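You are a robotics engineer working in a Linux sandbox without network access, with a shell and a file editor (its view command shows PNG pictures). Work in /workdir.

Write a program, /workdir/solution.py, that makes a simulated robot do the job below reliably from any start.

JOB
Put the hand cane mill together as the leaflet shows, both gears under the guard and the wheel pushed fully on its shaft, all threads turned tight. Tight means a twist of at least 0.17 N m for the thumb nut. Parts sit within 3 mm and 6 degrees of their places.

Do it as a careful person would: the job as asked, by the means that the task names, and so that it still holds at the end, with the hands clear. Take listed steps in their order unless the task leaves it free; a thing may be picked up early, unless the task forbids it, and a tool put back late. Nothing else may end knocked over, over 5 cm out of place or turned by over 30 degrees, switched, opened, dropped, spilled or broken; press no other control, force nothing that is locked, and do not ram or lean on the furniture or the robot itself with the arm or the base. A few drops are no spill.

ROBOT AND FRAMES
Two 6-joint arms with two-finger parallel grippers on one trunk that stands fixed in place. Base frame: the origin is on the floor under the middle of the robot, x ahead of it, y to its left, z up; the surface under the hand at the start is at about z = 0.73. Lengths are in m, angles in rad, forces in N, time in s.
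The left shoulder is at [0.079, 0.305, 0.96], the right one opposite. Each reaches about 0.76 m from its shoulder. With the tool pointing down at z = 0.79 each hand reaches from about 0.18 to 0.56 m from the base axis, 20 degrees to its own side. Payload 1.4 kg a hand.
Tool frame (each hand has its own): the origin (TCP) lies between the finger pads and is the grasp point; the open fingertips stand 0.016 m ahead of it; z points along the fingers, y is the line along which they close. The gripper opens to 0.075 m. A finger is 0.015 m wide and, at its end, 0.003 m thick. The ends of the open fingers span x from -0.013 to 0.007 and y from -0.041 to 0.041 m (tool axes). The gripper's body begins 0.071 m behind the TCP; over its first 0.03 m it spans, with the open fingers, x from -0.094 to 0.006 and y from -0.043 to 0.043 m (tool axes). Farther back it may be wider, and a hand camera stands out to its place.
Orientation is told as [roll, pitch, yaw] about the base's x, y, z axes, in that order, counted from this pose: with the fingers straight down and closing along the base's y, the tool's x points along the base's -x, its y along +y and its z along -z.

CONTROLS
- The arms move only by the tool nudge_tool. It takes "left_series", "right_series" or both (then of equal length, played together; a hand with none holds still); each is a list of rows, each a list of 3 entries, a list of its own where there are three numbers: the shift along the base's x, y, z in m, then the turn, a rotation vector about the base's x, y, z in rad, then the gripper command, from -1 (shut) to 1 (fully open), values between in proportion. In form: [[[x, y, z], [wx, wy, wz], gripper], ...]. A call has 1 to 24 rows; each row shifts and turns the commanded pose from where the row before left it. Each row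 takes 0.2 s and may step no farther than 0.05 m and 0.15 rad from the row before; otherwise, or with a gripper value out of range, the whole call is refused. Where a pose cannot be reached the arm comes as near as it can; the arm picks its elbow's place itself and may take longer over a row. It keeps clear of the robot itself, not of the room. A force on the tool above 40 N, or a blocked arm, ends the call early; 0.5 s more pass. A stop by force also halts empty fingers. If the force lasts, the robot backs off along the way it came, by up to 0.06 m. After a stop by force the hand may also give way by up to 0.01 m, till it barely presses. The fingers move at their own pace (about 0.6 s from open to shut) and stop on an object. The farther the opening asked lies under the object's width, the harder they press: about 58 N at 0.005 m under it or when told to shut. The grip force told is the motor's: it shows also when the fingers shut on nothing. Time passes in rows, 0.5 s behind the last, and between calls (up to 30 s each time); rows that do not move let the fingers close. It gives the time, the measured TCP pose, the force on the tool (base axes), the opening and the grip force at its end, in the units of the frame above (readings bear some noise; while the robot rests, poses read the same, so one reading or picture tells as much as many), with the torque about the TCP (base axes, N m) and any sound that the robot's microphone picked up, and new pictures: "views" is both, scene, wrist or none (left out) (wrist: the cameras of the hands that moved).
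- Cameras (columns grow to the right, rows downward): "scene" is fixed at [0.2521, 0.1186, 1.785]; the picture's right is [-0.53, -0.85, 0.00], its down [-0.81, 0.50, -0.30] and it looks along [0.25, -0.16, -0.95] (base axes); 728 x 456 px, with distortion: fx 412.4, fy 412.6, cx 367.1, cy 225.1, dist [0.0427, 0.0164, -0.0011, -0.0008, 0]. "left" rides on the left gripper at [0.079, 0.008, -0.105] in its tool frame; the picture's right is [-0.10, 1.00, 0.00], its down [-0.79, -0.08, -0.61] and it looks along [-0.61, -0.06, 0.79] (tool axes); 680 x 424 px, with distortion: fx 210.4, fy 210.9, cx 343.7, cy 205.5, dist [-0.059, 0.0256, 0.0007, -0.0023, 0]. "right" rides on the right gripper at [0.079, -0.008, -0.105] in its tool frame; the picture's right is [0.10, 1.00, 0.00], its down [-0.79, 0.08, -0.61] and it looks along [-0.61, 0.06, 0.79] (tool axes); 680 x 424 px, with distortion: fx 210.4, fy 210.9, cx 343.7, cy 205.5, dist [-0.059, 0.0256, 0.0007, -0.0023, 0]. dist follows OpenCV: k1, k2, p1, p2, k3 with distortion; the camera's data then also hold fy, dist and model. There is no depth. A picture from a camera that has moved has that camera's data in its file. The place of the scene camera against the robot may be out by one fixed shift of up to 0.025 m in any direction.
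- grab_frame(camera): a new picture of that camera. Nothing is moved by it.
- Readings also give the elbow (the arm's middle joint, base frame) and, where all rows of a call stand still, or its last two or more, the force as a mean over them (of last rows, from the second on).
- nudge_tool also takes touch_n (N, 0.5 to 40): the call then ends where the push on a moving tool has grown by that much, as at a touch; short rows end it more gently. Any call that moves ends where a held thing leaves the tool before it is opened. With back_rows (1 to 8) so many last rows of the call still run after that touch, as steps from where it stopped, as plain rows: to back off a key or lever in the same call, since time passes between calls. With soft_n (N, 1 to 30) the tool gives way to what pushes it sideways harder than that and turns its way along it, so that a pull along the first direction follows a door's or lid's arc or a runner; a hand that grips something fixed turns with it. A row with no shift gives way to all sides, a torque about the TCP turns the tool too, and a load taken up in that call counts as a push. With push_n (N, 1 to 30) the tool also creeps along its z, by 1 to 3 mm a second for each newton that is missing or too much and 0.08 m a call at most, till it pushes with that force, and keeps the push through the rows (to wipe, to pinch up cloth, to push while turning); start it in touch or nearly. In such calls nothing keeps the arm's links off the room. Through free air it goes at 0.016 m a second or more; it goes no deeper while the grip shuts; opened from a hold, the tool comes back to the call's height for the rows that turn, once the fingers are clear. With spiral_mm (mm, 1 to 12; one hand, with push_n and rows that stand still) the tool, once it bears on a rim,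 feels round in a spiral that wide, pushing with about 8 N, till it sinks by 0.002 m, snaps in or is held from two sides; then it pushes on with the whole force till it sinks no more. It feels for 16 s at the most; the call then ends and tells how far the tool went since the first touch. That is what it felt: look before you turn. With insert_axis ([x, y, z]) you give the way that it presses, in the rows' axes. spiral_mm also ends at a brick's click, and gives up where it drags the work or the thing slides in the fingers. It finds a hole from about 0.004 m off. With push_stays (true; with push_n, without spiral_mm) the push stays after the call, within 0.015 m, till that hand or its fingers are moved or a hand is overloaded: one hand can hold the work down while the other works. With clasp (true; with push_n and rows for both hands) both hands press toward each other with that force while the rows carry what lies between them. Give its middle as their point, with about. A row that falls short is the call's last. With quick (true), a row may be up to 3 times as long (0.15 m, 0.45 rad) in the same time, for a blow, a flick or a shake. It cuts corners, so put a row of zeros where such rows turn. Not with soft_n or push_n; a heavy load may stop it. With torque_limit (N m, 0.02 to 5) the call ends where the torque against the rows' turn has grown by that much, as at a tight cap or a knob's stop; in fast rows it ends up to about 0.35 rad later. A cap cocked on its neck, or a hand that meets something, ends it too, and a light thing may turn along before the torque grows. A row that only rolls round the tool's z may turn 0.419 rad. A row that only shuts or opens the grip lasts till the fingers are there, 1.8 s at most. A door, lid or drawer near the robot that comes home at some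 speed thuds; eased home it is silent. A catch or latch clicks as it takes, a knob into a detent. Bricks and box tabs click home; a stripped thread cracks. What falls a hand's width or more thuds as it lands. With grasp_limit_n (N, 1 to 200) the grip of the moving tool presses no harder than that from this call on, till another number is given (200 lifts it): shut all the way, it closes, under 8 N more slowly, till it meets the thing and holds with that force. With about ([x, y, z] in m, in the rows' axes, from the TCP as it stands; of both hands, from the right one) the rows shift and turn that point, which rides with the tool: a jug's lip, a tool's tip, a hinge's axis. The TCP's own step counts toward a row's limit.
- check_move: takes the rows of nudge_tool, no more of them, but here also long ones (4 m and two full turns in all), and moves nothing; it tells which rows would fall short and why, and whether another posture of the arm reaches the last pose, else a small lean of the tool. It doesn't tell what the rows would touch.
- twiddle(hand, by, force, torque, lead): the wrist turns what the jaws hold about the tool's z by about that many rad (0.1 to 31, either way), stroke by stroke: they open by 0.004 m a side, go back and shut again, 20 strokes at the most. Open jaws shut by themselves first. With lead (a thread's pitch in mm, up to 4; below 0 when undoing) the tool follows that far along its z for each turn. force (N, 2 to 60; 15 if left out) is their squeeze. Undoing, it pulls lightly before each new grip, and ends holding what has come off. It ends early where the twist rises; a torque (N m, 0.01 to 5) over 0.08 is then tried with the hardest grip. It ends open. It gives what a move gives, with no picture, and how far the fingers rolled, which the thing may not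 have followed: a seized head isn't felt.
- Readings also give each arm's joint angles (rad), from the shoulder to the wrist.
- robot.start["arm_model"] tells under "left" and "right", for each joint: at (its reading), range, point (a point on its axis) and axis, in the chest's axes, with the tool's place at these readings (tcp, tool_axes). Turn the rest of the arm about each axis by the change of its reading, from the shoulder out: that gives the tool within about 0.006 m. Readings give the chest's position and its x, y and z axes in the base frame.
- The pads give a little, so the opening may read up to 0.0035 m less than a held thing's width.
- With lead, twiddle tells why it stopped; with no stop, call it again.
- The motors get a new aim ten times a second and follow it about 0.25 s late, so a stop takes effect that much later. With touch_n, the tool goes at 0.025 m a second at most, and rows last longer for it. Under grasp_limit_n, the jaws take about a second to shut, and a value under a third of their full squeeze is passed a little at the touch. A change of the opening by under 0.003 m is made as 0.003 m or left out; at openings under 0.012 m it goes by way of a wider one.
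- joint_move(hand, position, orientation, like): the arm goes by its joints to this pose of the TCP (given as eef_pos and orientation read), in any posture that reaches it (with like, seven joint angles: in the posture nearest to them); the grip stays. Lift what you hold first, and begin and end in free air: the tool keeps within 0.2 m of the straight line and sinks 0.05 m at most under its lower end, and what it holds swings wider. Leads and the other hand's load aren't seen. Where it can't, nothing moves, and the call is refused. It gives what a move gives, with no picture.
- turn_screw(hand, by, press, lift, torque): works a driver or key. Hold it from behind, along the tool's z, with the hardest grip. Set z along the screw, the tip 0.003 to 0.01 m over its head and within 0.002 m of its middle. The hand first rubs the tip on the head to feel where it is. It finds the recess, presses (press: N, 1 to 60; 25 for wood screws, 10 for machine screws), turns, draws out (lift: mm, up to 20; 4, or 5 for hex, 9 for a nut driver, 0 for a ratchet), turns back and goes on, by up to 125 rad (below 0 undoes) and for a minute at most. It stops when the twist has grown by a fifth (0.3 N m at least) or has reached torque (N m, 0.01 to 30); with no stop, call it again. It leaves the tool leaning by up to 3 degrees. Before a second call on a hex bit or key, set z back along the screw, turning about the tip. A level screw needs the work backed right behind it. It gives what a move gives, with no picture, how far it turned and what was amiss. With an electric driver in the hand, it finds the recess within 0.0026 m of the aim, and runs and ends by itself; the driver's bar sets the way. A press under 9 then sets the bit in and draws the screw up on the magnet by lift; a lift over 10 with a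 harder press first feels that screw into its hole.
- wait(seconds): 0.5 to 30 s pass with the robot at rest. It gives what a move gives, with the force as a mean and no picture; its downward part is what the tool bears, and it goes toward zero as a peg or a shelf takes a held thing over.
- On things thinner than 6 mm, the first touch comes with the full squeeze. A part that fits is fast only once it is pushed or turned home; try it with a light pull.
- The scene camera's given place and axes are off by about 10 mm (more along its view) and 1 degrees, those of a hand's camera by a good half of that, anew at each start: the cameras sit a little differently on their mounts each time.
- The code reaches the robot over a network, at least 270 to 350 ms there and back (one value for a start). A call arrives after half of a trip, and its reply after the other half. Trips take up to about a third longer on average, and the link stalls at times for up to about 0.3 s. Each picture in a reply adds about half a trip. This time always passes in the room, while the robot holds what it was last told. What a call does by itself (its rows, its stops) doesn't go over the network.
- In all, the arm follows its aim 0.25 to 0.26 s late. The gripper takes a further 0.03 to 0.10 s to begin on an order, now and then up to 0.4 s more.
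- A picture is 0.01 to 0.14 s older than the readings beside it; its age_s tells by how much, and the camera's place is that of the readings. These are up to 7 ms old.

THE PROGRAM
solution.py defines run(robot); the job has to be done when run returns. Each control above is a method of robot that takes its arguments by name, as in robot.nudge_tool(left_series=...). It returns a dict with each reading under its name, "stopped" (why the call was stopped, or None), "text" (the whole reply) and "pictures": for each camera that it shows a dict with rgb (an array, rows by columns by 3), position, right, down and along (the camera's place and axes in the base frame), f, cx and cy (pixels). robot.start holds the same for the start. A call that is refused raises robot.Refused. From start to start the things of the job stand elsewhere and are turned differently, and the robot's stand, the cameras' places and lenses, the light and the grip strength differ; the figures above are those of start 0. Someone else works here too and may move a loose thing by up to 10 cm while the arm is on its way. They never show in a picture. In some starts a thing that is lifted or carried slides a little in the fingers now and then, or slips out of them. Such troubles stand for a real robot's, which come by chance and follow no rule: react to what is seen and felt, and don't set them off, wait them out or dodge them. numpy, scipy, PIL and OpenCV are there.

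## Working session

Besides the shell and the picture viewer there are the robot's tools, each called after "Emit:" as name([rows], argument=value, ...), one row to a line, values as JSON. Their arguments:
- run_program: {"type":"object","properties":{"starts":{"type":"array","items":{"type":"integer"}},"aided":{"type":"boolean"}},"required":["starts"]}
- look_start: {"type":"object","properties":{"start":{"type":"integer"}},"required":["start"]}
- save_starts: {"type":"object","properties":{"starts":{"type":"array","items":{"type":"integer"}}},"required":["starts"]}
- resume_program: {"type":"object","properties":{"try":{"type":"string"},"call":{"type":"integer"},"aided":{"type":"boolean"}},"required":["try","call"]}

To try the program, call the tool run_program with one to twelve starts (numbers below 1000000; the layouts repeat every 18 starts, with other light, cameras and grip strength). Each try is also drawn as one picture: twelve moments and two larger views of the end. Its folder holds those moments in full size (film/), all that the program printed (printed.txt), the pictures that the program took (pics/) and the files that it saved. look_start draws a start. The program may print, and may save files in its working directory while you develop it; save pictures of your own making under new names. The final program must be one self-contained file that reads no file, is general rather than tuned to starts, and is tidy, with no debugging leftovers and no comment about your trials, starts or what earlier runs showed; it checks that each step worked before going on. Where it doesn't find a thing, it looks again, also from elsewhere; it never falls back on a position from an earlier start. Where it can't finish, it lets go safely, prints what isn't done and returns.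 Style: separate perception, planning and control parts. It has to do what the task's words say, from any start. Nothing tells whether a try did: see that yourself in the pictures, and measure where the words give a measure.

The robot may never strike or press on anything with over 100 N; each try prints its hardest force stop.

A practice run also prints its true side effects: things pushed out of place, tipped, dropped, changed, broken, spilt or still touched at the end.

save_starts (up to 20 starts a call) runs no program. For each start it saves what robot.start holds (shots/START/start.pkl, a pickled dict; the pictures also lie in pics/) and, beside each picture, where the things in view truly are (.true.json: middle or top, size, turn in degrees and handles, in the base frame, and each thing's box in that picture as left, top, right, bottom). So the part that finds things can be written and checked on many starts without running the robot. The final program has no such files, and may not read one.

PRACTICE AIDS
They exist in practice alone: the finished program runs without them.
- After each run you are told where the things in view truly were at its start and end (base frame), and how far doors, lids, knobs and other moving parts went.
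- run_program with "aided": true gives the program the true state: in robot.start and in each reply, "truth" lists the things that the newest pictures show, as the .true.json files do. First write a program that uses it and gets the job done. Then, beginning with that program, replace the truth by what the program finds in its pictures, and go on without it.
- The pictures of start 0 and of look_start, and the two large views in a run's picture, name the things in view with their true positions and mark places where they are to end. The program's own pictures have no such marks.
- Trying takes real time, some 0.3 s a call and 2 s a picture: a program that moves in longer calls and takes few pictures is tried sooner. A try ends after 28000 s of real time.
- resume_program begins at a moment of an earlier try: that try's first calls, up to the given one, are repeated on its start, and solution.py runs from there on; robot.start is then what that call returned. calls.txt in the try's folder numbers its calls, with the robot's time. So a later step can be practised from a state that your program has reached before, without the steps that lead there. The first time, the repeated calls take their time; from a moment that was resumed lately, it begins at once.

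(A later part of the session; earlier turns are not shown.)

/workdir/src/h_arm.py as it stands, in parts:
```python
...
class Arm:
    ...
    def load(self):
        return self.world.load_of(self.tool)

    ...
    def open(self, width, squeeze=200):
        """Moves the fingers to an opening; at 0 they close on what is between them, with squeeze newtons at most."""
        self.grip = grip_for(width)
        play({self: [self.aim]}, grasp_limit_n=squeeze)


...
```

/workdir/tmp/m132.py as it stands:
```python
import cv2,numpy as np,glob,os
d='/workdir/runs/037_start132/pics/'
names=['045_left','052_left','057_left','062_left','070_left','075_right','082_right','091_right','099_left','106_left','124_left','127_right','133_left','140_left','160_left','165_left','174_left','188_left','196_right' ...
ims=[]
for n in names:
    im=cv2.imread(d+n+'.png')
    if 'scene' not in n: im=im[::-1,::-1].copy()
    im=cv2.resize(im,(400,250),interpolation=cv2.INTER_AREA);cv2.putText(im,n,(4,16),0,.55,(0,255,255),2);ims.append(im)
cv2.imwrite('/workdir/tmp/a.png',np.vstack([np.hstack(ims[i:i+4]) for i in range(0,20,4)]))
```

View /workdir/runs/042_start112/film.png

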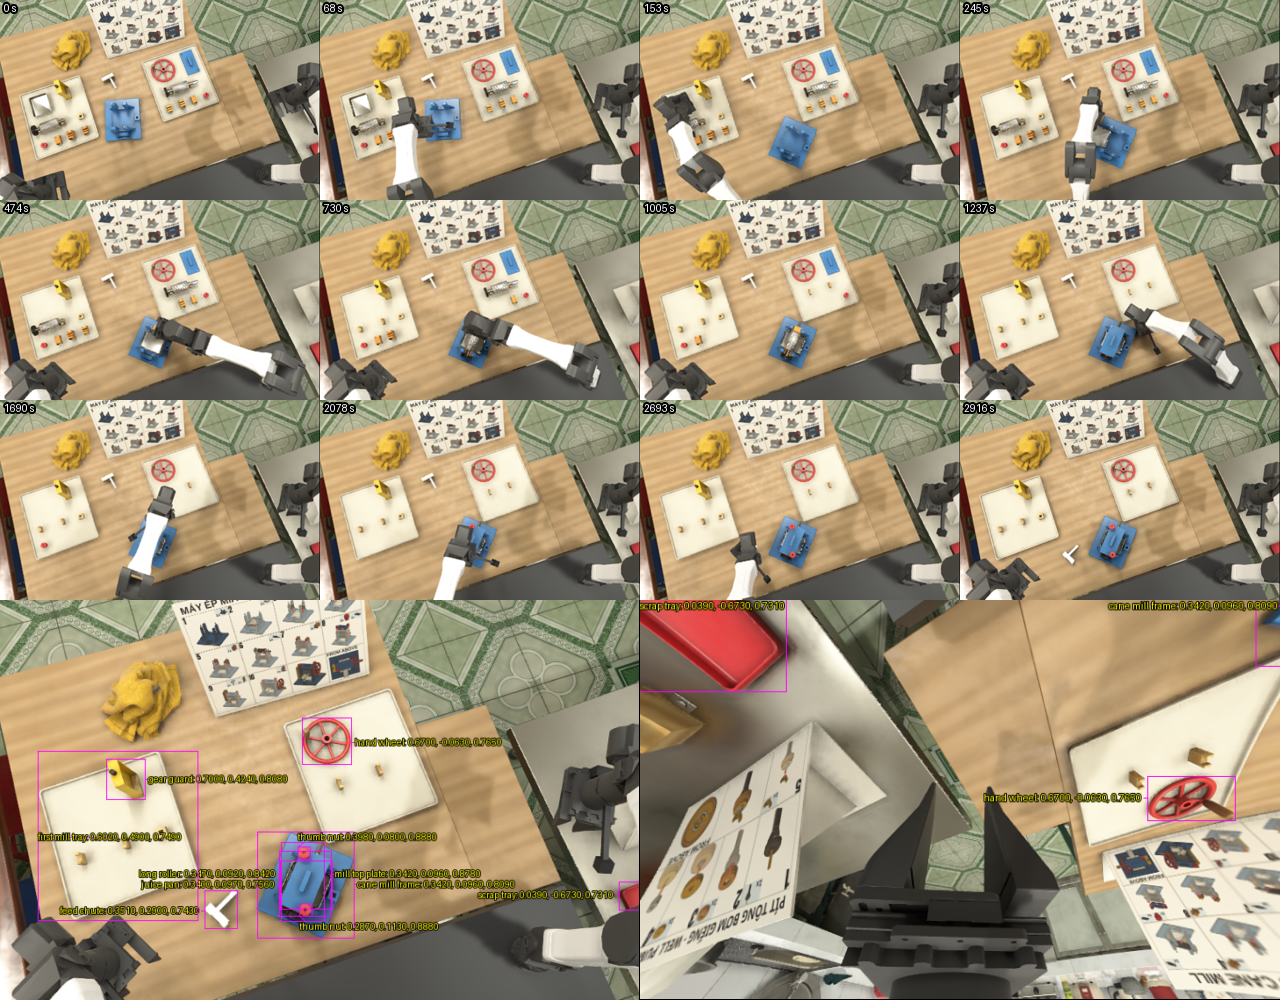

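```bash
cd /workdir; sed -i "s#^d=.*#d='/workdir/runs/042_start112/pics/'#; s/^names=.*/names=[n+'_left' for n in '1206 1216 1226 1236 1245 1259 1271 1278 1288 1297 1304 1314 1324 1333 1343 1353 1361 1374 1383 1391'.split()]/" tmp/m132.py; python tmp/m132.py; grep -n "^CHUTE" -B1 -A8 src/b_models.py; grep -n "def chute_shape" -A10 src/b_models.py; sed -n 470,530p src/g_planner.py
```

```text
150-    + grips([0], [-26, 26], [70, 100, 122], X, 22, 0.6)))
151:CHUTE = Kind('feed chute', chute_shape(), 0.05, beds=[(0, 1, -0.58), (0, -1, -0.28), (1, 0, -0.21), (-1, 0, -0.21)],
152-             odd_beds=[Z, X, -X], grips=(
153-    grips([0], [-14, 0, 12, 26], [69, 75], X, 35.2) + grips([-16.6, 16.6], [-14, 0], [74], X, 2, 0.7)
154-    + grips([0], [0], [32, 44], X, 10, 0.7) + grips([0], [0], [32, 44], Y, 10, 0.7)
155-    + grips([-14, 14], [-12, 9, 30], [69.2], Z, 17.5, 0.7) + grips([-12, 12], [9], [66], Y, 62, 1.2)))
156-WHEEL = Kind('hand wheel', wheel_shape(), 0.25, beds=[-Z], odd_beds=[(-0.4, 0, 0.9)], grips=(
157-    round_grips([(0, 0, 18), (0, 0, 20.5)], Z, 25) + round_grips([(52.1, 0, 45)], Z, 17.6, 2.5)))
158-LEFT_TRAY = Kind('left tray', tray_shape(-40.2, True), odd_beds=[-Z])
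159-RIGHT_TRAY = Kind('right tray', tray_shape(-15, False), odd_beds=[-Z])
59:def chute_shape():
60-    return Shape(painted(STEEL, [box(-5, 5, -5, 5, 0, 60.5), box(-17.6, 17.6, -22, 40, 60.5, 62.7),
61-                                 box(-17.6, -15.6, -22, 40, 62.7, 78), box(15.6, 17.6, -22, 40, 62.7, 78)]))
62-
63-
64-def wheel_shape():
65-    a = np.arange(16) * np.pi / 8
66-    section = np.c_[56.2 + 5.85 * np.cos(a), 0 * a, 5.85 + 5.85 * np.sin(a)]
67-    rim = [turned(np.vstack([section, turned(section, 10 * DEG)]), i * 10 * DEG) for i in range(36)]
68-    spokes = [turned(lathe([(4, 10.5), (4, 56.2)], axis=0, at=(0, 0, 5.85), sides=16), i * 60 * DEG) for i in range(6)]
69-    handle = lathe([(7.7, 10.3), (9, 51.7), (6, 58.1)], at=(52.1, 0, 0))
        for depth in (1, 2, 3):
            arrive = (holding[:, None] + table).transpose(1, 0, 2).reshape(table.shape[1], -1)
            regrasp = (arrive.min(1) + self.LEG_COST)[None, :, None] + table
            holding = regrasp.min(1)
            trail.append((arrive.argmin(1), regrasp.argmin(1)))
            total = holding + finish
            if total.min() < best[0]:
                a, family = np.unravel_index(total.argmin(), total.shape)
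                target, hops = (self.last, self.last.best[a, :, family].argmin()), []
                for came_with, taken_from in trail[::-1]:
                    origin = (self.between, taken_from[a, family])
                    hops.append((a, family, origin, target))
                    target, (a, family) = origin, np.unravel_index(came_with[origin[1]], total.shape)
                best = total.min(), [(a, family, (self.first, 0), target)] + hops[::-1]
            if best[0] < (depth + 2) * self.LEG_COST:
                break
        return best

    @staticmethod
    def _search(cheapest):
        """Checks the cheapest route for collisions, batch by batch, until it has passed all checks."""
        for _ in range(500):
            cost, hops = cheapest()
            if not np.isfinite(cost):
                break
            visits = [(a, family, here, there) for a, family, *ends in hops for here, there in (ends, ends[::-1])]
            visits.sort(key=lambda visit: len(visit[2][0].goals))
            if all(stops.confirm(a, j, family, other.best[a, k]) for a, family, (stops, j), (other, k) in visits):
                return cost, hops
        return np.inf, []


def slanted_leg(arms, space, kind, lift):
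    """A way to take a thing that no square grasp reaches: closed on at a slant, it swivels or wedges in the fingers."""
    grasps, thing, skin = Grasps.of(kind), space_around(kind.shape), kind.shape.skin(3)
    picks = RANDOM.integers(len(grasps.poses), size=40000)
    slants = RANDOM.uniform(-0.85, 0.85, (len(picks), 3)) * (1, 0.06, 1)
    poses = grasps.poses[picks] @ pose(PAD, Rotation.from_rotvec(slants).as_matrix()) @ pose(-PAD)
    legs = []
    for arm, room in zip(arms, beside_parked(space, arms)):
        costs = posture_costs(arm.chain, lift, poses) + 4 * norm(slants) ** 2 + grasps.costs[picks] / 2
        left = np.argsort(costs)[:min(np.isfinite(costs).sum(), 5000)]
        left = left[room.hand_gap(lift[-1] @ poses[left], ajar(grasps.widths[picks[left]]), False) > 2.5 * MM][:400]
        points = apply(inv(poses[left]), skin)
        between = (abs(points[..., 0]) < 11 * MM) & (abs(points[..., 2] - 3 * MM) < 13 * MM)
        widths = 2 * abs(points[..., 1] * between).max(1, initial=0)
        gaps = np.minimum(thing.hand_gap(poses[left], ajar(widths)) + MM,
                          way_gaps(arm.chain, room, kind, lift, poses[left], widths) - MM)
        legs += [(cost, Leg(arm, poses[k], width, None, True))
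                 for cost, k, width in zip(costs[left] + clearance_cost(gaps), left, widths)
                 if cost < np.inf and width < 0.066]
    return min(legs, key=lambda leg: leg[0])[1] if legs else None


def work_site(floor, arms, frame):
    """A place near the robot's middle where the hands reach all seats of the frame, the farther thumb nut too."""
    sites = np.array([flat_pose(SITE_X, y, TABLE, SITE_YAW) for y in np.arange(-0.045, 0.2, 0.005)])
    studs = apply(sites, [seat.pose[:3, 3] for seat in LEAFLET if seat.kind is NUT])
    reach = np.min([norm((studs - arm.chain.mount[:3, 3])[..., :2]) for arm in arms], axis=0).max(1)
    room, y = np.minimum(floor.room(apply(sites, FRAME.shape.skin(10))).min(1), 0.012), sites[:, 1, 3]
    return sites[np.argmax(room - 0.3 * np.maximum(reach - 0.41, 0) - 0.04 * abs(y) - 0.01 * abs(y - frame[1, 3]))]
```

View /workdir/tmp/a.png

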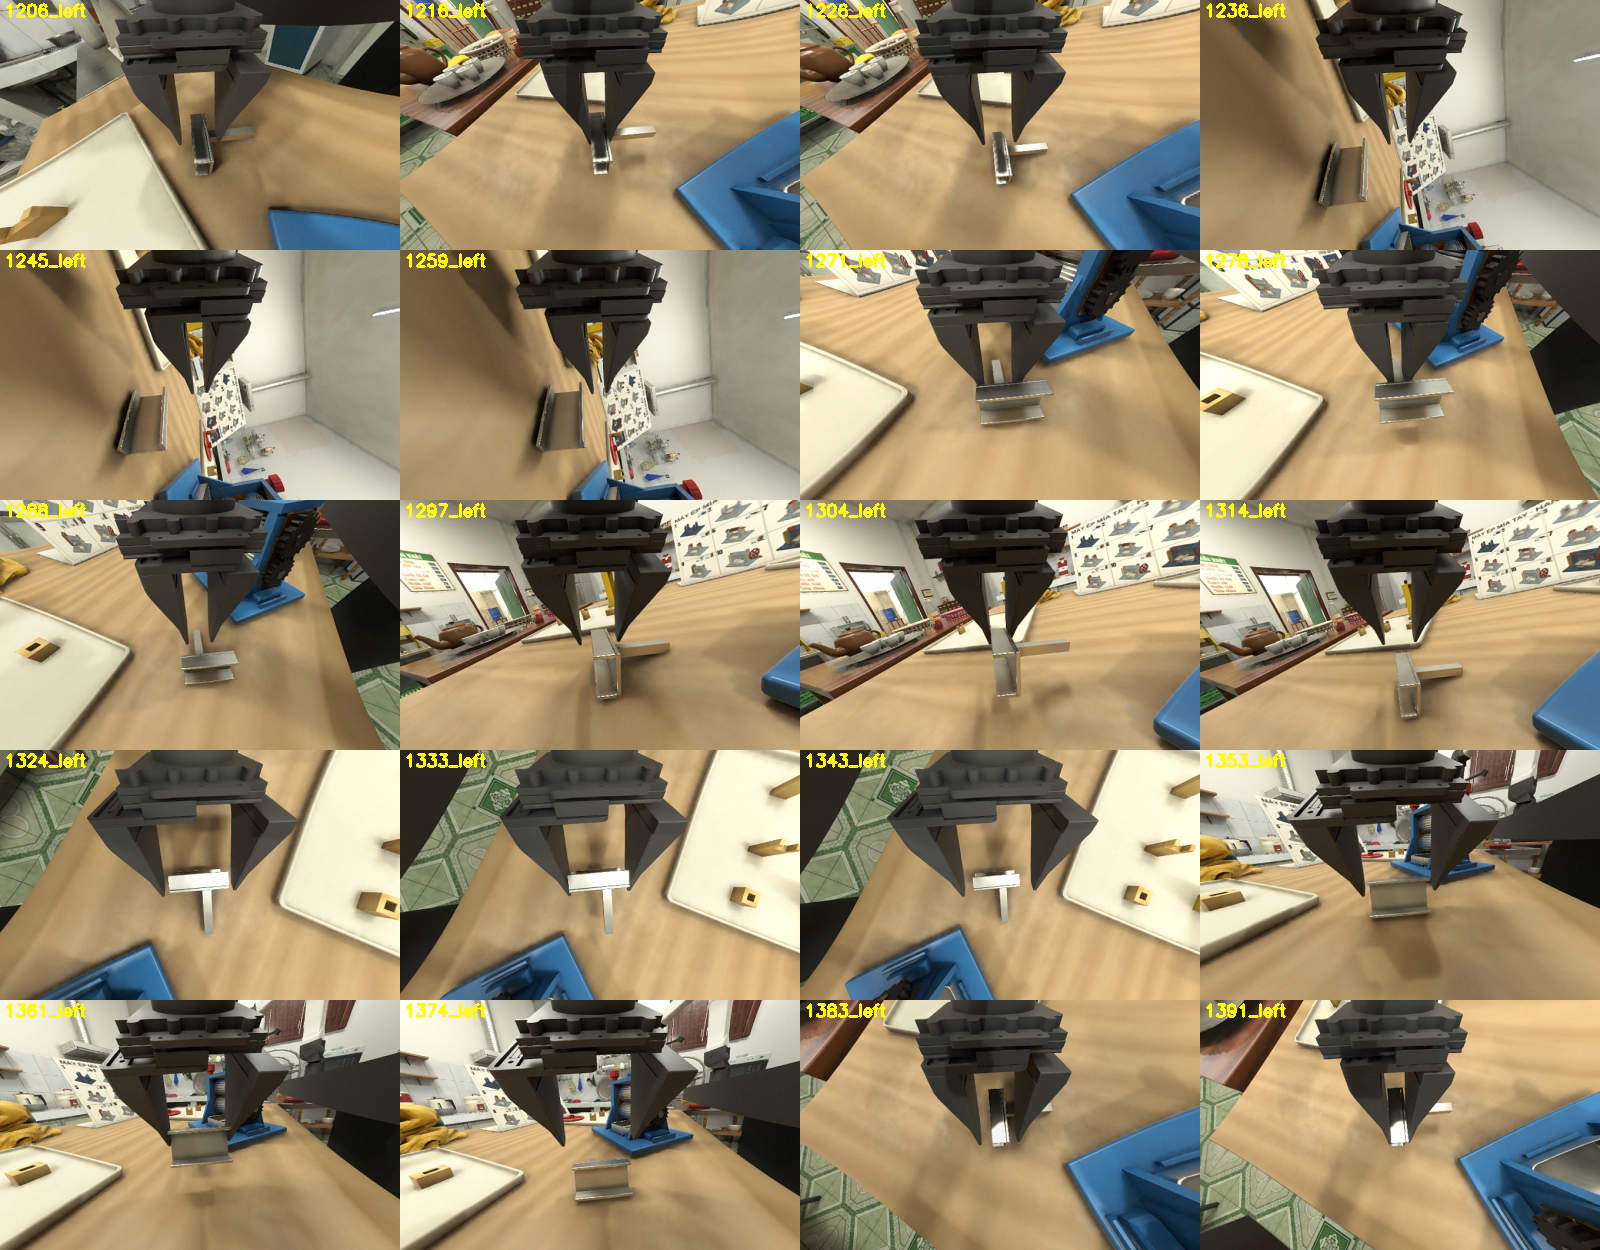

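```bash
cd /workdir; cat > tmp/m112.py <<'EOF'
import cv2,numpy as np,json
d='/workdir/runs/042_start112/pics/';ims=[]
for n in '1229 1231 1236 1240 1245 1250 1255 1259 1265'.split():
    im=cv2.imread(d+n+'_left.png')[::-1,::-1][110:370,170:470].copy();j=json.load(open(d+n+'_left.json'));print(n,np.round(j['position'],4),np.round(j['along'],2))
    im=cv2.resize(im,None,fx=1.5,fy=1.5,interpolation=cv2.INTER_CUBIC);cv2.putText(im,n,(4,16),0,.55,(0,255,255),2);ims.append(im)
cv2.imwrite('/workdir/tmp/a.png',np.vstack([np.hstack(ims[i:i+3]) for i in range(0,9,3)]))
EOF
python tmp/m112.py; sed -n 1105,1192p runs/042_start112/calls.txt | awk '{printf "%s:%d%s ",$1,$2,($4=="grab_frame"?"G":"")}'; echo; for d in runs/029_* runs/03[0136]_*; do echo "$d $(grep -E 'pick feed_chute|TROUBLE (pick|close_on).*chute' $d/log.txt | grep -v 'TROUBLE pick' | sed -E 's/^[0-9]+ +//; s/pick feed_chute10 //; s/ g\[[^]]*\]//; s/to \[.*/to/; s/TROUBLE close_on/!!/; s/ +/ /g' | cut -c1-42 | tr '\n' '|')"; done | cut -c6-230
```

```text
1229 [0.2253 0.3689 0.8257] [ 0.94 -0.29 -0.16]
1231 [0.2243 0.3693 0.8048] [ 0.94 -0.3  -0.16]
1236 [0.2251 0.3689 0.8256] [ 0.94 -0.29 -0.15]
1240 [0.2286 0.3614 0.8058] [ 0.95 -0.26 -0.17]
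1245 [0.2265 0.3627 0.824 ] [ 0.95 -0.27 -0.15]
1250 [0.2289 0.3599 0.805 ] [ 0.95 -0.26 -0.16]
1255 [0.227  0.3601 0.8233] [ 0.95 -0.27 -0.15]
1259 [0.2307 0.3542 0.8052] [ 0.96 -0.24 -0.16]
1265 [0.3238 0.3558 0.9069] [ 0.27 -0.5  -0.82]
1105:2168 1106:2170 1107:2170G 1108:2172 1109:2173G 1110:2175 1111:2177 1112:2179 1113:2181 1114:2181G 1115:2188 1116:2191 1117:2191G 1118:2194 1119:2196 1120:2197 1121:2199 1122:2201 1123:2202 1124:2203 1125:2204 1126:2207 1127:2207G 1128:2214 1129:2219 1130:2219G 1131:2222 1132:2224 1133:2225 1134:2227 1135:2228G 1136:2230 1137:2230G 1138:2233 1139:2234 1140:2236 1141:2238 1142:2240 1143:2242 1144:2242G 1145:2249 1146:2252 1147:2253G 1148:2255 1149:2257 1150:2259 1151:2260 1152:2261 1153:2263 1154:2264 1155:2265 1156:2268 1157:2268G 1158:2270 1159:2275 1160:2275G 1161:2278 1162:2278G 1163:2280 1164:2282 1165:2284 1166:2285 1167:2286G 1168:2288 1169:2290 1170:2292 1171:2292G 1172:2294 1173:2297 1174:2298 1175:2300 1176:2300G 1177:2302 1178:2304 1179:2306 1180:2307G 1181:2309 1182:2311 1183:2316 1184:2317 1185:2318G 1186:2320 1187:2322 1188:2324 1189:2324G 1190:2327 1191:2329 1192:2333 
029_start22 left w62 z[81 0 59] to|right w18 z[74 67 0] to|right w18 z[67 74 0] to|right w35 z[ 0 31 -95] seat |
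029_start23 left w18 z[74 67 0] to|right w2 z[ 0 21 -98] seat |
029_start25 left w18 z[ 67 -74 0] to|left w2 z[ 0 0 -100] seat |
029_start26 left w18 z[ 74 -67 0] to|right w18 z[59 81 0] to|left w35 z[ 0 10 -99] seat |
029_start27 left w18 z[ 91 -41 0] to|right w18 z[81 59 0] to|left w35 z[ 0 41 -91] seat |
029_start28 left w62 z[87 0 50] to|left w62 z[81 0 59] to|left w18 z[100 0 0] to|left w2 z[ 0 -21 -98] seat |
029_start30 right w2 z[ 0 21 -98] to|left w35 z[ 0 50 -87] seat |
029_start34 left w35 z[ 0 50 -87] to|left w35 z[ 0 21 -98] seat |
029_start37 left w2 z[ 0 21 -98] seat |
030_start38 left w35 z[ 0 50 -87] to|left w35 z[ 0 0 -100] seat |
030_start39 left w18 z[ 74 -67 0] to|left w2 z[ 0 -10 -99] seat |
030_start41 left w18 z[91 41 0] to|right w2 z[ 0 10 -99] to|!! the fingers met something on their way |right w18 z[67 74 0] to|left w35 z[ 0 31 -95] seat |left w35 z[ 0 59 -81] seat |left w2 z[ 0 -10 -99] seat |!! the fingers
030_start42 
030_start43 left w18 z[ 74 -67 0] to|left w2 z[ 0 21 -98] to|left w35 z[ 0 41 -91] seat |left w35 z[ 0 0 -100] seat |
030_start50 left w18 z[67 74 0] to|left w35 z[ 0 50 -87] seat |
030_start51 left w32 z[ 71 -57 42] slanted |right w62 z[ 81 0 -59] to|left w2 z[ 0 -10 -99] seat |
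030_start54 left w35 z[ 0 99 10] to|right w2 z[ 0 21 -98] seat |
030_start55 left w35 z[ 0 21 -98] seat |
031_start41 left w18 z[74 67 0] to|right w2 z[ 0 21 -98] seat |
031_start42 
031_start43 left w18 z[ 67 -74 0] to|left w2 z[ 0 10 -99] seat |
031_start51 left w36 z[ 79 -40 47] slanted |left w18 z[91 41 0] to|left w18 z[81 59 0] to|left w2 z[ 0 21 -98] seat |
031_start56 right w35 z[ 0 91 -41] to|right w2 z[ 0 21 -98] seat |
031_start58 left w62 z[81 0 59] to|right w18 z[74 67 0] to|left w2 z[ 0 21 -98] seat |
031_start60 right w25 z[67 69 28] slanted |right w18 z[74 67 0] to|right w18 z[81 59 0] to|right w35 z[ 0 95 -31] to|right w2 z[ 0 21 -98] seat |
031_start63 left w18 z[100 0 0] to|left w18 z[74 67 0] to|left w2 z[ 0 41 -91] seat |
031_start65 left w18 z[67 74 0] to|right w2 z[ 0 21 -98] seat |
033_start36 left w35 z[ 0 98 21] to|right w2 z[ 0 21 -98] seat |
033_start42 right w16 z[53 85 5] slanted |right w18 z[74 67 0] to|right w35 z[ 0 74 -67] to|right w2 z[ 0 21 -98] seat |
033_start44 
033_start46 left w62 z[87 0 50] to|left w18 z[74 67 0] to|left w2 z[ 0 21 -98] seat |
033_start48 right w2 z[ 0 21 -98] to|left w2 z[ 0 31 -95] seat |
033_start49 
033_start52 left w35 z[ 0 50 -87] to|left w2 z[ 0 21 -98] seat |
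033_start57 left w18 z[ 74 -67 0] to|left w18 z[74 67 0] to|right w2 z[ 0 21 -98] seat |
033_start73 left w2 z[ 0 21 -98] seat |
036_start44 left w18 z[ 74 -67 0] to|right w18 z[67 74 0] to|right w2 z[ 0 21 -98] seat |
036_start62 left w18 z[ 81 -59 0] to|left w62 z[ 74 0 -67] to|left w2 z[ 0 -21 -98] seat |
036_start64 left w62 z[87 0 50] to|left w18 z[100 0 0] to|left w2 z[ 0 -21 -98] seat |!! the fingers met something on their way |left w2 z[ 0 -21 -98] seat |!! the feed chute is not where it was|left w2 z[ 0 -10 -99] seat |
036_start66 right w2 z[ 0 21 -98] to|left w2 z[ 0 41 -91] seat |
036_start67 left w18 z[67 74 0] to|right w2 z[ 0 21 -98] seat |
036_start68 left w18 z[67 74 0] to|right w2 z[ 0 21 -98] seat |
036_start71 left w62 z[81 0 59] to|right w18 z[74 67 0] to|left w2 z[ 0 21 -98] seat |
036_start75 left w18 z[ 74 -67 0] to|left w2 z[ 0 0 -100] seat |
036_start91 left w2 z[ 0 21 -98] seat |
```

View /workdir/tmp/a.png

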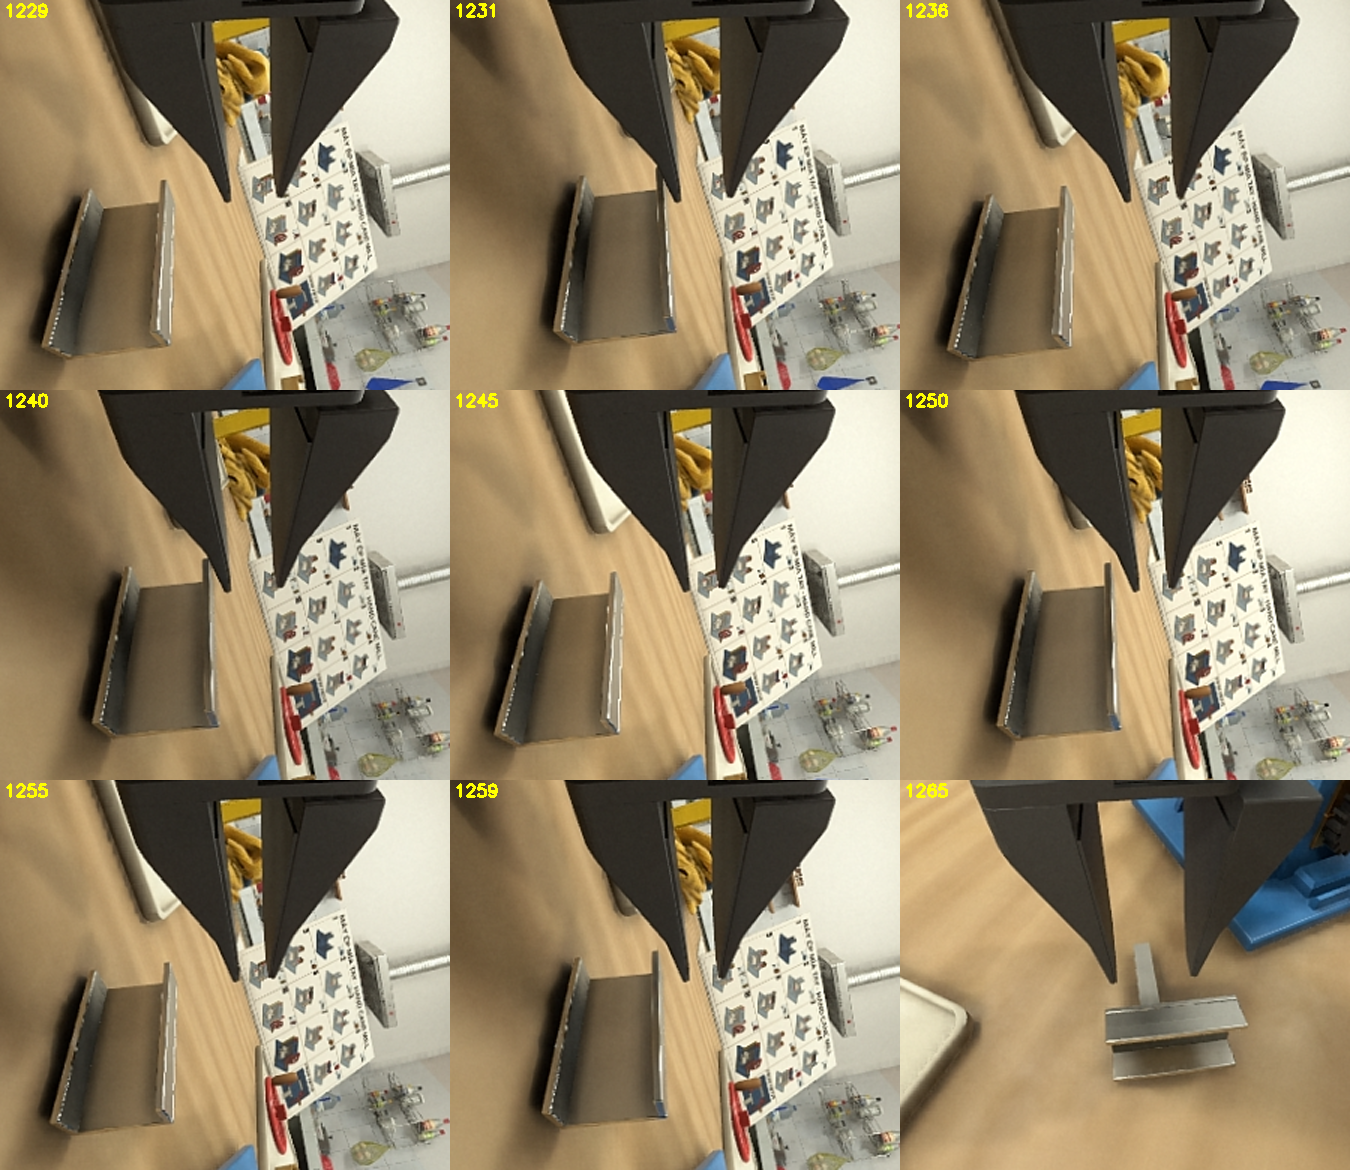

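```bash
cd /workdir; sed -n 1,62p src/g_planner.py; grep -n "def way_out" -A26 src/g_planner.py; grep -n "def way_gaps" -A22 src/g_planner.py; grep -n "def hand_points" -A14 src/*.py; grep -n "^def line" -A6 src/*.py; grep -n "^def ajar" -A3 src/*.py
```

```text
# ======================================================================================
# Planning: free space
# ======================================================================================
ATTITUDES = np.array([turns(Z, azimuth * DEG) @ turns(Y, -tilt * DEG) @ TOOL_DOWN @ turns(Z, roll * DEG)
                      for tilt in range(0, 70, 11) for azimuth in range(0, 360, 20 if tilt else 360)
                      for roll in range(0, 360, 30 if tilt else 10)])


def hand_points(openings, fine):
    """Points on the hand, in the tool's frame, for each opening."""
    half = np.asarray(openings, float)[..., None, None] / 2 * Y
    rigid = np.vstack([PALM.skin(8 if fine else 18), CAMERA_STALK.skin(12 if fine else 22)])
    fingers = [shape.skin(5 if fine else 11) + side * half for shape, side in zip(FINGER_HULLS, (1, -1))]
    return np.concatenate(fingers + [np.broadcast_to(rigid, half.shape[:-2] + rigid.shape)], axis=-2)


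class Space:
    """The solids that the robot keeps clear of, over the table and short of what stands behind the trays."""

    def __init__(self, solids, back=np.inf, floor=TABLE):
        self.solids, self.back, self.floor = list(solids), back, floor
        corners = [apply(T, shape.vertices) for shape, T in self.solids]
        self.boxes = [np.float32([v.min(0) - FAR_ENOUGH, v.max(0) + FAR_ENOUGH]) for v in corners]
        self.spikes = [tip for shape, T in self.solids if shape is FRAME.shape for tip in apply(T, STUD_TIPS)]

    def plus(self, solids):
        return Space(self.solids + list(solids), self.back, self.floor)

    def gap(self, points):
        """The least clearance of each set of points; points has the shape (sets, points, 3)."""
        gap = np.full(len(points), FAR_ENOUGH)
        if not len(points):
            return gap
        axes = np.ascontiguousarray(np.moveaxis(points, -1, 0), np.float32)
        low, high = axes.min(2).T, axes.max(2).T
        gap = np.minimum(gap, np.minimum(low[:, 2] - self.floor, self.back - high[:, 0]))
        for (shape, T), (a, b) in zip(self.solids, self.boxes):
            sets = np.flatnonzero((low < b).all(1) & (high > a).all(1) & (gap > -2 * MM))
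            x, y, z = axes[:, sets]
            i, j = np.nonzero((x > a[0]) & (x < b[0]) & (y > a[1]) & (y < b[1]) & (z > a[2]) & (z < b[2]))
            if len(i):
                np.minimum.at(gap, sets[i], shape.distance(apply(inv(T), points[sets[i], j])))
        return gap

    def hand_gap(self, tools, openings, fine=True):
        """The hand's clearance at each tool pose."""
        openings = np.broadcast_to(openings, len(tools))
        gaps = [self.gap(apply(tools[i:i + 200], hand_points(openings[i:i + 200], fine)))
                for i in range(0, len(tools), 200)]
        return np.minimum(np.concatenate([np.zeros(0)] + gaps), self.spike_gap(tools, openings))

    def spike_gap(self, tools, openings):
        """Thin spikes slip between the hand's points, so the clearance is also measured from their tips."""
        gap = np.full(len(tools), FAR_ENOUGH)
        for spike in self.spikes:
            x, y, z = apply(inv(tools), [spike])[:, 0].T
            finger = FINGER_HULLS[0].distance(np.c_[x, abs(y) - openings / 2, z])
            gap = np.minimum(gap, np.minimum(finger, PALM.distance(np.c_[x, y, z])) - STUD_RADIUS)
        return gap

183:def way_out(chain, space, T, openings, back=Z):
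184-    """The opening, and the straight shift between T and the free air, with which the empty hand is clearest."""
185-    options = []
186-    steps = np.arange(0, 0.15, 0.008)
187-    for direction in (back, -T[:3, 2], unit(back - T[:3, 2]), Z):
188-        tools = shifted(T, steps[:, None] * direction)
189-        postures, near = chain.solve(tools), shifted(T, np.arange(2, 25, 2)[:, None] * MM * direction)
190-        within = np.cumprod(chain.room(postures).min(1) > 3 * DEG).sum()
191-        for opening in openings if within > 3 else ():
192-            gaps = space.hand_gap(tools[:within], opening)
193-            gaps[0] = space.hand_gap(tools[[0] * 4], np.linspace(openings[-1], opening, 4)).min()
194-            gaps[1:4] = space.hand_gap(near, opening).reshape(3, 4).min(1)
195-            gaps = np.minimum(gaps, space.arm_gap(chain, postures[:within]) - 3 * MM)
196-            end = 3 + np.argmax(np.minimum(gaps[3:], 13 * MM) - 0.02 * abs(steps[3:within] - 0.04))
197-            least = np.minimum(gaps[:end + 1], 6 * MM)
198-            options.append((least.min() + 0.3 * least.mean() + 0.2 * min(gaps[end], 13 * MM) - 0.004 * steps[end]
199-                            - 1e-5 * len(options), opening, steps[end] * direction))
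200-    return max(options, key=lambda option: option[0])[1:] if options else (openings[-1], np.zeros(3))
201-
202-
203-def lifting_way(space, shape, T, leads):
204-    """The way, ending at T, along which a thing best comes free: straight up, or through the shifts in leads."""
205-    def merit_of(way):
206-        gaps = space.gap(apply(way, shape.skin(6)))
207-        return min(gaps[0], 8 * MM) + 3 * min(gaps[:-1].min() + 2 * MM, 0) - 1e-5 * len(way)
208-
209-    ways = [line(T, height * Z) for height in (0.04, 0.07, 0.1, 0.13)]
308:def way_gaps(chain, space, kind, way, grasps, widths):
309-    """The hand's clearance along a way of a thing, provided that it can get out past the thing where the way ends."""
310-    openings, ends = ajar(widths), way[-1] @ grasps
311-    gap = space.hand_gap(ends, openings, fine=False)
312-    for k, T in enumerate(way[::-1]):
313-        left = np.flatnonzero(gap > 0)
314-        tools = T @ grasps[left]
315-        gap[left] = np.minimum(gap[left], space.hand_gap(tools, openings[left]))
316-        if k in (0, len(way) - 1):
317-            gap[left] = np.minimum(gap[left], space.arm_gap(chain, chain.solve(tools)) - 6 * MM)
318-    space, shut_in = space.plus([(kind.shape, way[-1])] if kind else []), gap > 0
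319-    for directions in (np.tile(way_back(way), (len(ends), 1)), -ends[:, :3, 2]):
320-        left = np.flatnonzero(shut_in)
321-        for distance in (0.032, 0.02, 0.01):
322-            tools = shifted(ends[left], distance * directions[left])
323-            left = left[space.hand_gap(tools, openings[left], False) > 0.5 * MM]
324-        shut_in[left] = False
325-    return np.where(shut_in, -1, gap)
326-
327-
328-def way_back(way):
329-    return unit(way[-2, :3, 3] - way[-1, :3, 3])
330-
src/g_planner.py:11:def hand_points(openings, fine):
src/g_planner.py-12-    """Points on the hand, in the tool's frame, for each opening."""
src/g_planner.py-13-    half = np.asarray(openings, float)[..., None, None] / 2 * Y
src/g_planner.py-14-    rigid = np.vstack([PALM.skin(8 if fine else 18), CAMERA_STALK.skin(12 if fine else 22)])
src/g_planner.py-15-    fingers = [shape.skin(5 if fine else 11) + side * half for shape, side in zip(FINGER_HULLS, (1, -1))]
src/g_planner.py-16-    return np.concatenate(fingers + [np.broadcast_to(rigid, half.shape[:-2] + rigid.shape)], axis=-2)
src/g_planner.py-17-
src/g_planner.py-18-
src/g_planner.py-19-class Space:
src/g_planner.py-20-    """The solids that the robot keeps clear of, over the table and short of what stands behind the trays."""
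src/g_planner.py-21-
src/g_planner.py-22-    def __init__(self, solids, back=np.inf, floor=TABLE):
src/g_planner.py-23-        self.solids, self.back, self.floor = list(solids), back, floor
src/g_planner.py-24-        corners = [apply(T, shape.vertices) for shape, T in self.solids]
src/g_planner.py-25-        self.boxes = [np.float32([v.min(0) - FAR_ENOUGH, v.max(0) + FAR_ENOUGH]) for v in corners]
src/g_planner.py:125:def line(T, shift, spacing=0.016):
src/g_planner.py-126-    """Poses along a straight way that starts shift away from T and ends at T."""
src/g_planner.py-127-    return shifted(T, np.linspace(1, 0, int(np.ceil(norm(shift) / spacing)) + 1)[:, None] * shift)
src/g_planner.py-128-
src/g_planner.py-129-
src/g_planner.py-130-def polyline(T, shifts):
src/g_planner.py-131-    """Poses along a way that leads through the shifts from T and ends at T."""
src/g_planner.py:286:def ajar(width):
src/g_planner.py-287-    """The least opening with which the fingers pass a thing of that width."""
src/g_planner.py-288-    return np.clip(width + 7 * MM, 12.5 * MM, FULL_OPENING)
src/g_planner.py-289-
```

```bash
cd /workdir; grep -n "pick feed_chute" runs/036_start64/log.txt | cut -c1-120; awk '/pick feed_chute/{n++} n>=3' runs/036_start64/log.txt | grep -v MOVED | head -60 | cut -c1-170
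```

```text
1512:1147    pick feed_chute10 left w62 g[-17.2   9.   63. ] z[87  0 50] to [391.8 221.  734.9] 
1556:1177    pick feed_chute10 left w18 g[-20.    9.   69.2] z[100   0   0] to [386.9 251.4 734.9] 
1599:1207    pick feed_chute10 left w2 g[-16.6 -12.8  79.9] z[  0 -21 -98] seat 
1621:1216    pick feed_chute10 left w2 g[-16.6 -12.8  79.9] z[  0 -21 -98] seat 
1635:1219    pick feed_chute10 left w2 g[-16.6 -13.4  80. ] z[  0 -10 -99] seat 
1207    pick feed_chute10 left w2 g[-16.6 -12.8  79.9] z[  0 -21 -98] seat 
1207     close_on feed_chute10 left w2 g[-16.6 -12.8  79.9] z[  0 -21 -98] seat
1208       > l 1 p [354.8 294.6 806.9] lag [-3.7  1.2  2.7] [-0.1  0.6 -0. ] F [-0.8  0.6  0. ] w 12.2 tz -0.03
1209       > l 18 p [360.6 317.4 808.6] lag [ 1.2  2.8 -0.5] [-0.4 -0.1  0.1] F [ 0.3 -0.4  1.9] w 12.2 tz 0.01
1210      look left lef1:69/92 rig2:71/120 han17:64/65 fra0:62/147 thu14:74/27 *fee10:69/275
1211       > l 5 p [361.5 317.3 808.3] lag [ 0.1  3.  -0.3] [-0.6  0.2 -0. ] F [0.2 0.  2.1] w 12.2 tz -0.01
1212       > l 5 p [362.1 320.8 808.6] lag [-0.4 -0.5 -0.4] [ 0.2  0.3 -0.2] F [-0.3 -0.1  1. ] w 12.2 tz 0.03
1213       > l 5 p [363.  320.8 788.4] lag [-1.2 -0.4 -0.2] [0.1 0.  0.3] F [-0.5  0.7  1.7] w 12.2 tz 0.00
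1214      look left lef1:53/61 rig2:72/107 han17:65/54 fra0:56/118 thu14:67/24 *fee10:66/254
1215       > l 5 p [360.  317.7 777.5] lag [ 1.4  2.8 -7.1] [2.5 1.1 0.7] F [-1.   0.2  4.8] w 11.9 tz -0.03
1216       > l 7 p [361.3 320.2 809.2] lag [ 0.9  0.7 -0.6] [0.9 0.1 0.3] F [ 0.3  0.9 -1.3] w 12.2 tz -0.04
1216      TROUBLE close_on the fingers met something on their way to the feed chute
1216     TROUBLE pick the fingers met something on their way to the feed chute
1216    TROUBLE fetch the fingers met something on their way to the feed chute
1216   recover 
1216   get_free
1216   clear_way feed_chute10 
1216    = False
1216   fetch feed_chute10 feed chute 
1216    route L 4.1
1216    pick feed_chute10 left w2 g[-16.6 -12.8  79.9] z[  0 -21 -98] seat 
1216     close_on feed_chute10 left w2 g[-16.6 -12.8  79.9] z[  0 -21 -98] seat
1217       > l 1 p [361.3 320.2 809.2] lag [ 0.9  0.7 -0.6] [0.9 0.1 0.3] F [ 1.5  0.7 -1.3] w 12.2 tz 0.00
1218       > l 2 p [361.  317.3 809.3] lag [ 0.3  2.9 -1.1] [0.3 0.6 0.3] F [ 0.2  0.2 -2.1] w 12.2 tz 0.01
1219      look left lef1:72/93 rig2:70/121 han17:71/60 fra0:64/142 thu14:71/26 *fee10:71/265
1219      TROUBLE close_on the feed chute is not where it was
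1219     TROUBLE pick the feed chute is not where it was
1219    TROUBLE fetch the feed chute is not where it was
1219   recover 
1219   get_free
1219   clear_way feed_chute10 
1219    = False
1219   fetch feed_chute10 feed chute 
1219    route L 5.5
1219    pick feed_chute10 left w2 g[-16.6 -13.4  80. ] z[  0 -10 -99] seat 
1219     close_on feed_chute10 left w2 g[-16.6 -13.4  80. ] z[  0 -10 -99] seat
1220       > l 1 p [361.  316.9 808.9] lag [-0.   3.5 -0.5] [0.3 0.6 0.3] F [-1.4  0.4  1.1] w 26.4 tz -0.03
1221       > l 19 p [350.1 327.1 774.2] lag [-0.1  2.1 -0.5] [-0.7  0.2  0.3] F [ 0.4 -1.1  1.7] w 26.4 tz 0.00
1222      look left lef1:67/86 rig2:67/81 gea9:53/35 fra0:60/225 han17:54/41 jui8:74/22 lon15:73/25 thu14:74/27 top16:72/56 *fee10:73/203
1223       > l 5 p [350.1 325.7 773.8] lag [-0.   3.2  0. ] [-0.1  0.4  0.3] F [ 0.6  1.3 -0.6] w 26.4 tz 0.00
1224       > l 5 p [349.7 328.5 774.6] lag [ 0.4  0.5 -0.8] [ 0.2 -0.2 -0.2] F [ 0.4  0.4 -1.4] w 26.4 tz 0.01
1225       > l 3 p [355.5 320.  769.8] lag [1.1 0.  1.5] [-0.3  0.1  0.3] F [ 0.2  0.6 -1.5] w 26.4 tz -0.02
1226      look left lef1:66/87 rig2:67/78 gea9:52/28 fra0:61/211 han17:55/40 jui8:79/22 lon15:73/23 thu14:75/29 top16:74/54 *fee10:73/212
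1227       > l 3 p [363.5 312.2 768.2] lag [-1.1 -0.9  0.7] [-0.2 -0.  -0.3] F [-0.2  0.4 -0.9] w 26.4 tz -0.02
1228      look left lef1:70/80 rig2:67/81 fra0:58/206 han17:61/44 jui8:76/22 thu14:71/37 lon15:76/20 top16:76/50 *fee10:70/222
1229       > l 5 p [365.1 309.8 768.7] lag [-1.5  0.  -0.3] [-0.1  0.2  0.1] F [0.1 1.6 1.1] w 26.4 tz 0.01
1230       > l 5 p [363.1 308.8 768.1] lag [0.7 1.  0.4] [ 0.1 -0.3  0.1] F [-0.7  0.4  0.7] w 26.4 tz 0.02
1231       > l 5 p [363.5 311.2 768.3] lag [ 0.3 -1.4  0.2] [-0.1 -0.  -0.1] F [-0.4 -0.1  0.6] w 26.4 tz 0.02
1232       > l 1 p [364.  310.5 768.5] lag [-0.4  0.2 -0.1] [ 0.2 -0.1 -0. ] F [-0.1  0.7  0.1] w 2.3 tz -0.01
1233      > l 6 p [365.1 310.3 780.6] lag [-1.3  0.2  1.2] [-0.1  0.2  0.1] F [ 0.   0.5 -2.3] w 2.3 tz 0.02
1234      > l 6 p [363.1 310.7 807.3] lag [ 0.9 -0.2  1.2] [-0.  -0.2  0. ] F [-0.3  0.4 -2. ] w 2.3 tz 0.01
1235     look left lef1:68/112 rig2:68/103 fra0:58/217 han17:72/56 jui8:70/30 thu14:72/40 top16:69/40 *fee10:77/207
1235   get_free
1235   deliver left feed chute 
1235    insert left feed chute 
1237      > l 43 p [262.8  15.4 860.4] lag [-0.6  4.  -1.6] [ 0.2 -0.2  0.1] F [-1.   1.7 -0.9] w 2.3 tz 0.03
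1238     look left fra0:57/209 thu6:61/24 jui8:76/64 top16:80/33 rig2:55/231 *fee10:80/206
1239      > l 5 p [262.8  16.8 860.7] lag [-0.6  2.9 -1.7] [-0.3 -0.3  0. ] F [-0.3  0.4 -0.6] w 2.3 tz 0.04
1240      > l 5 p [261.3  20.2 858. ] lag [ 0.8 -0.6  1. ] [-0.1 -0.   0.1] F [ 0.4 -0.7 -0.1] w 2.3 tz 0.04
1241      > l 5 p [260.6  19.5 858.8] lag [1.5 0.2 0.3] [ 0.  -0.   0.2] F [0.5 0.4 0. ] w 2.3 tz 0.03
```

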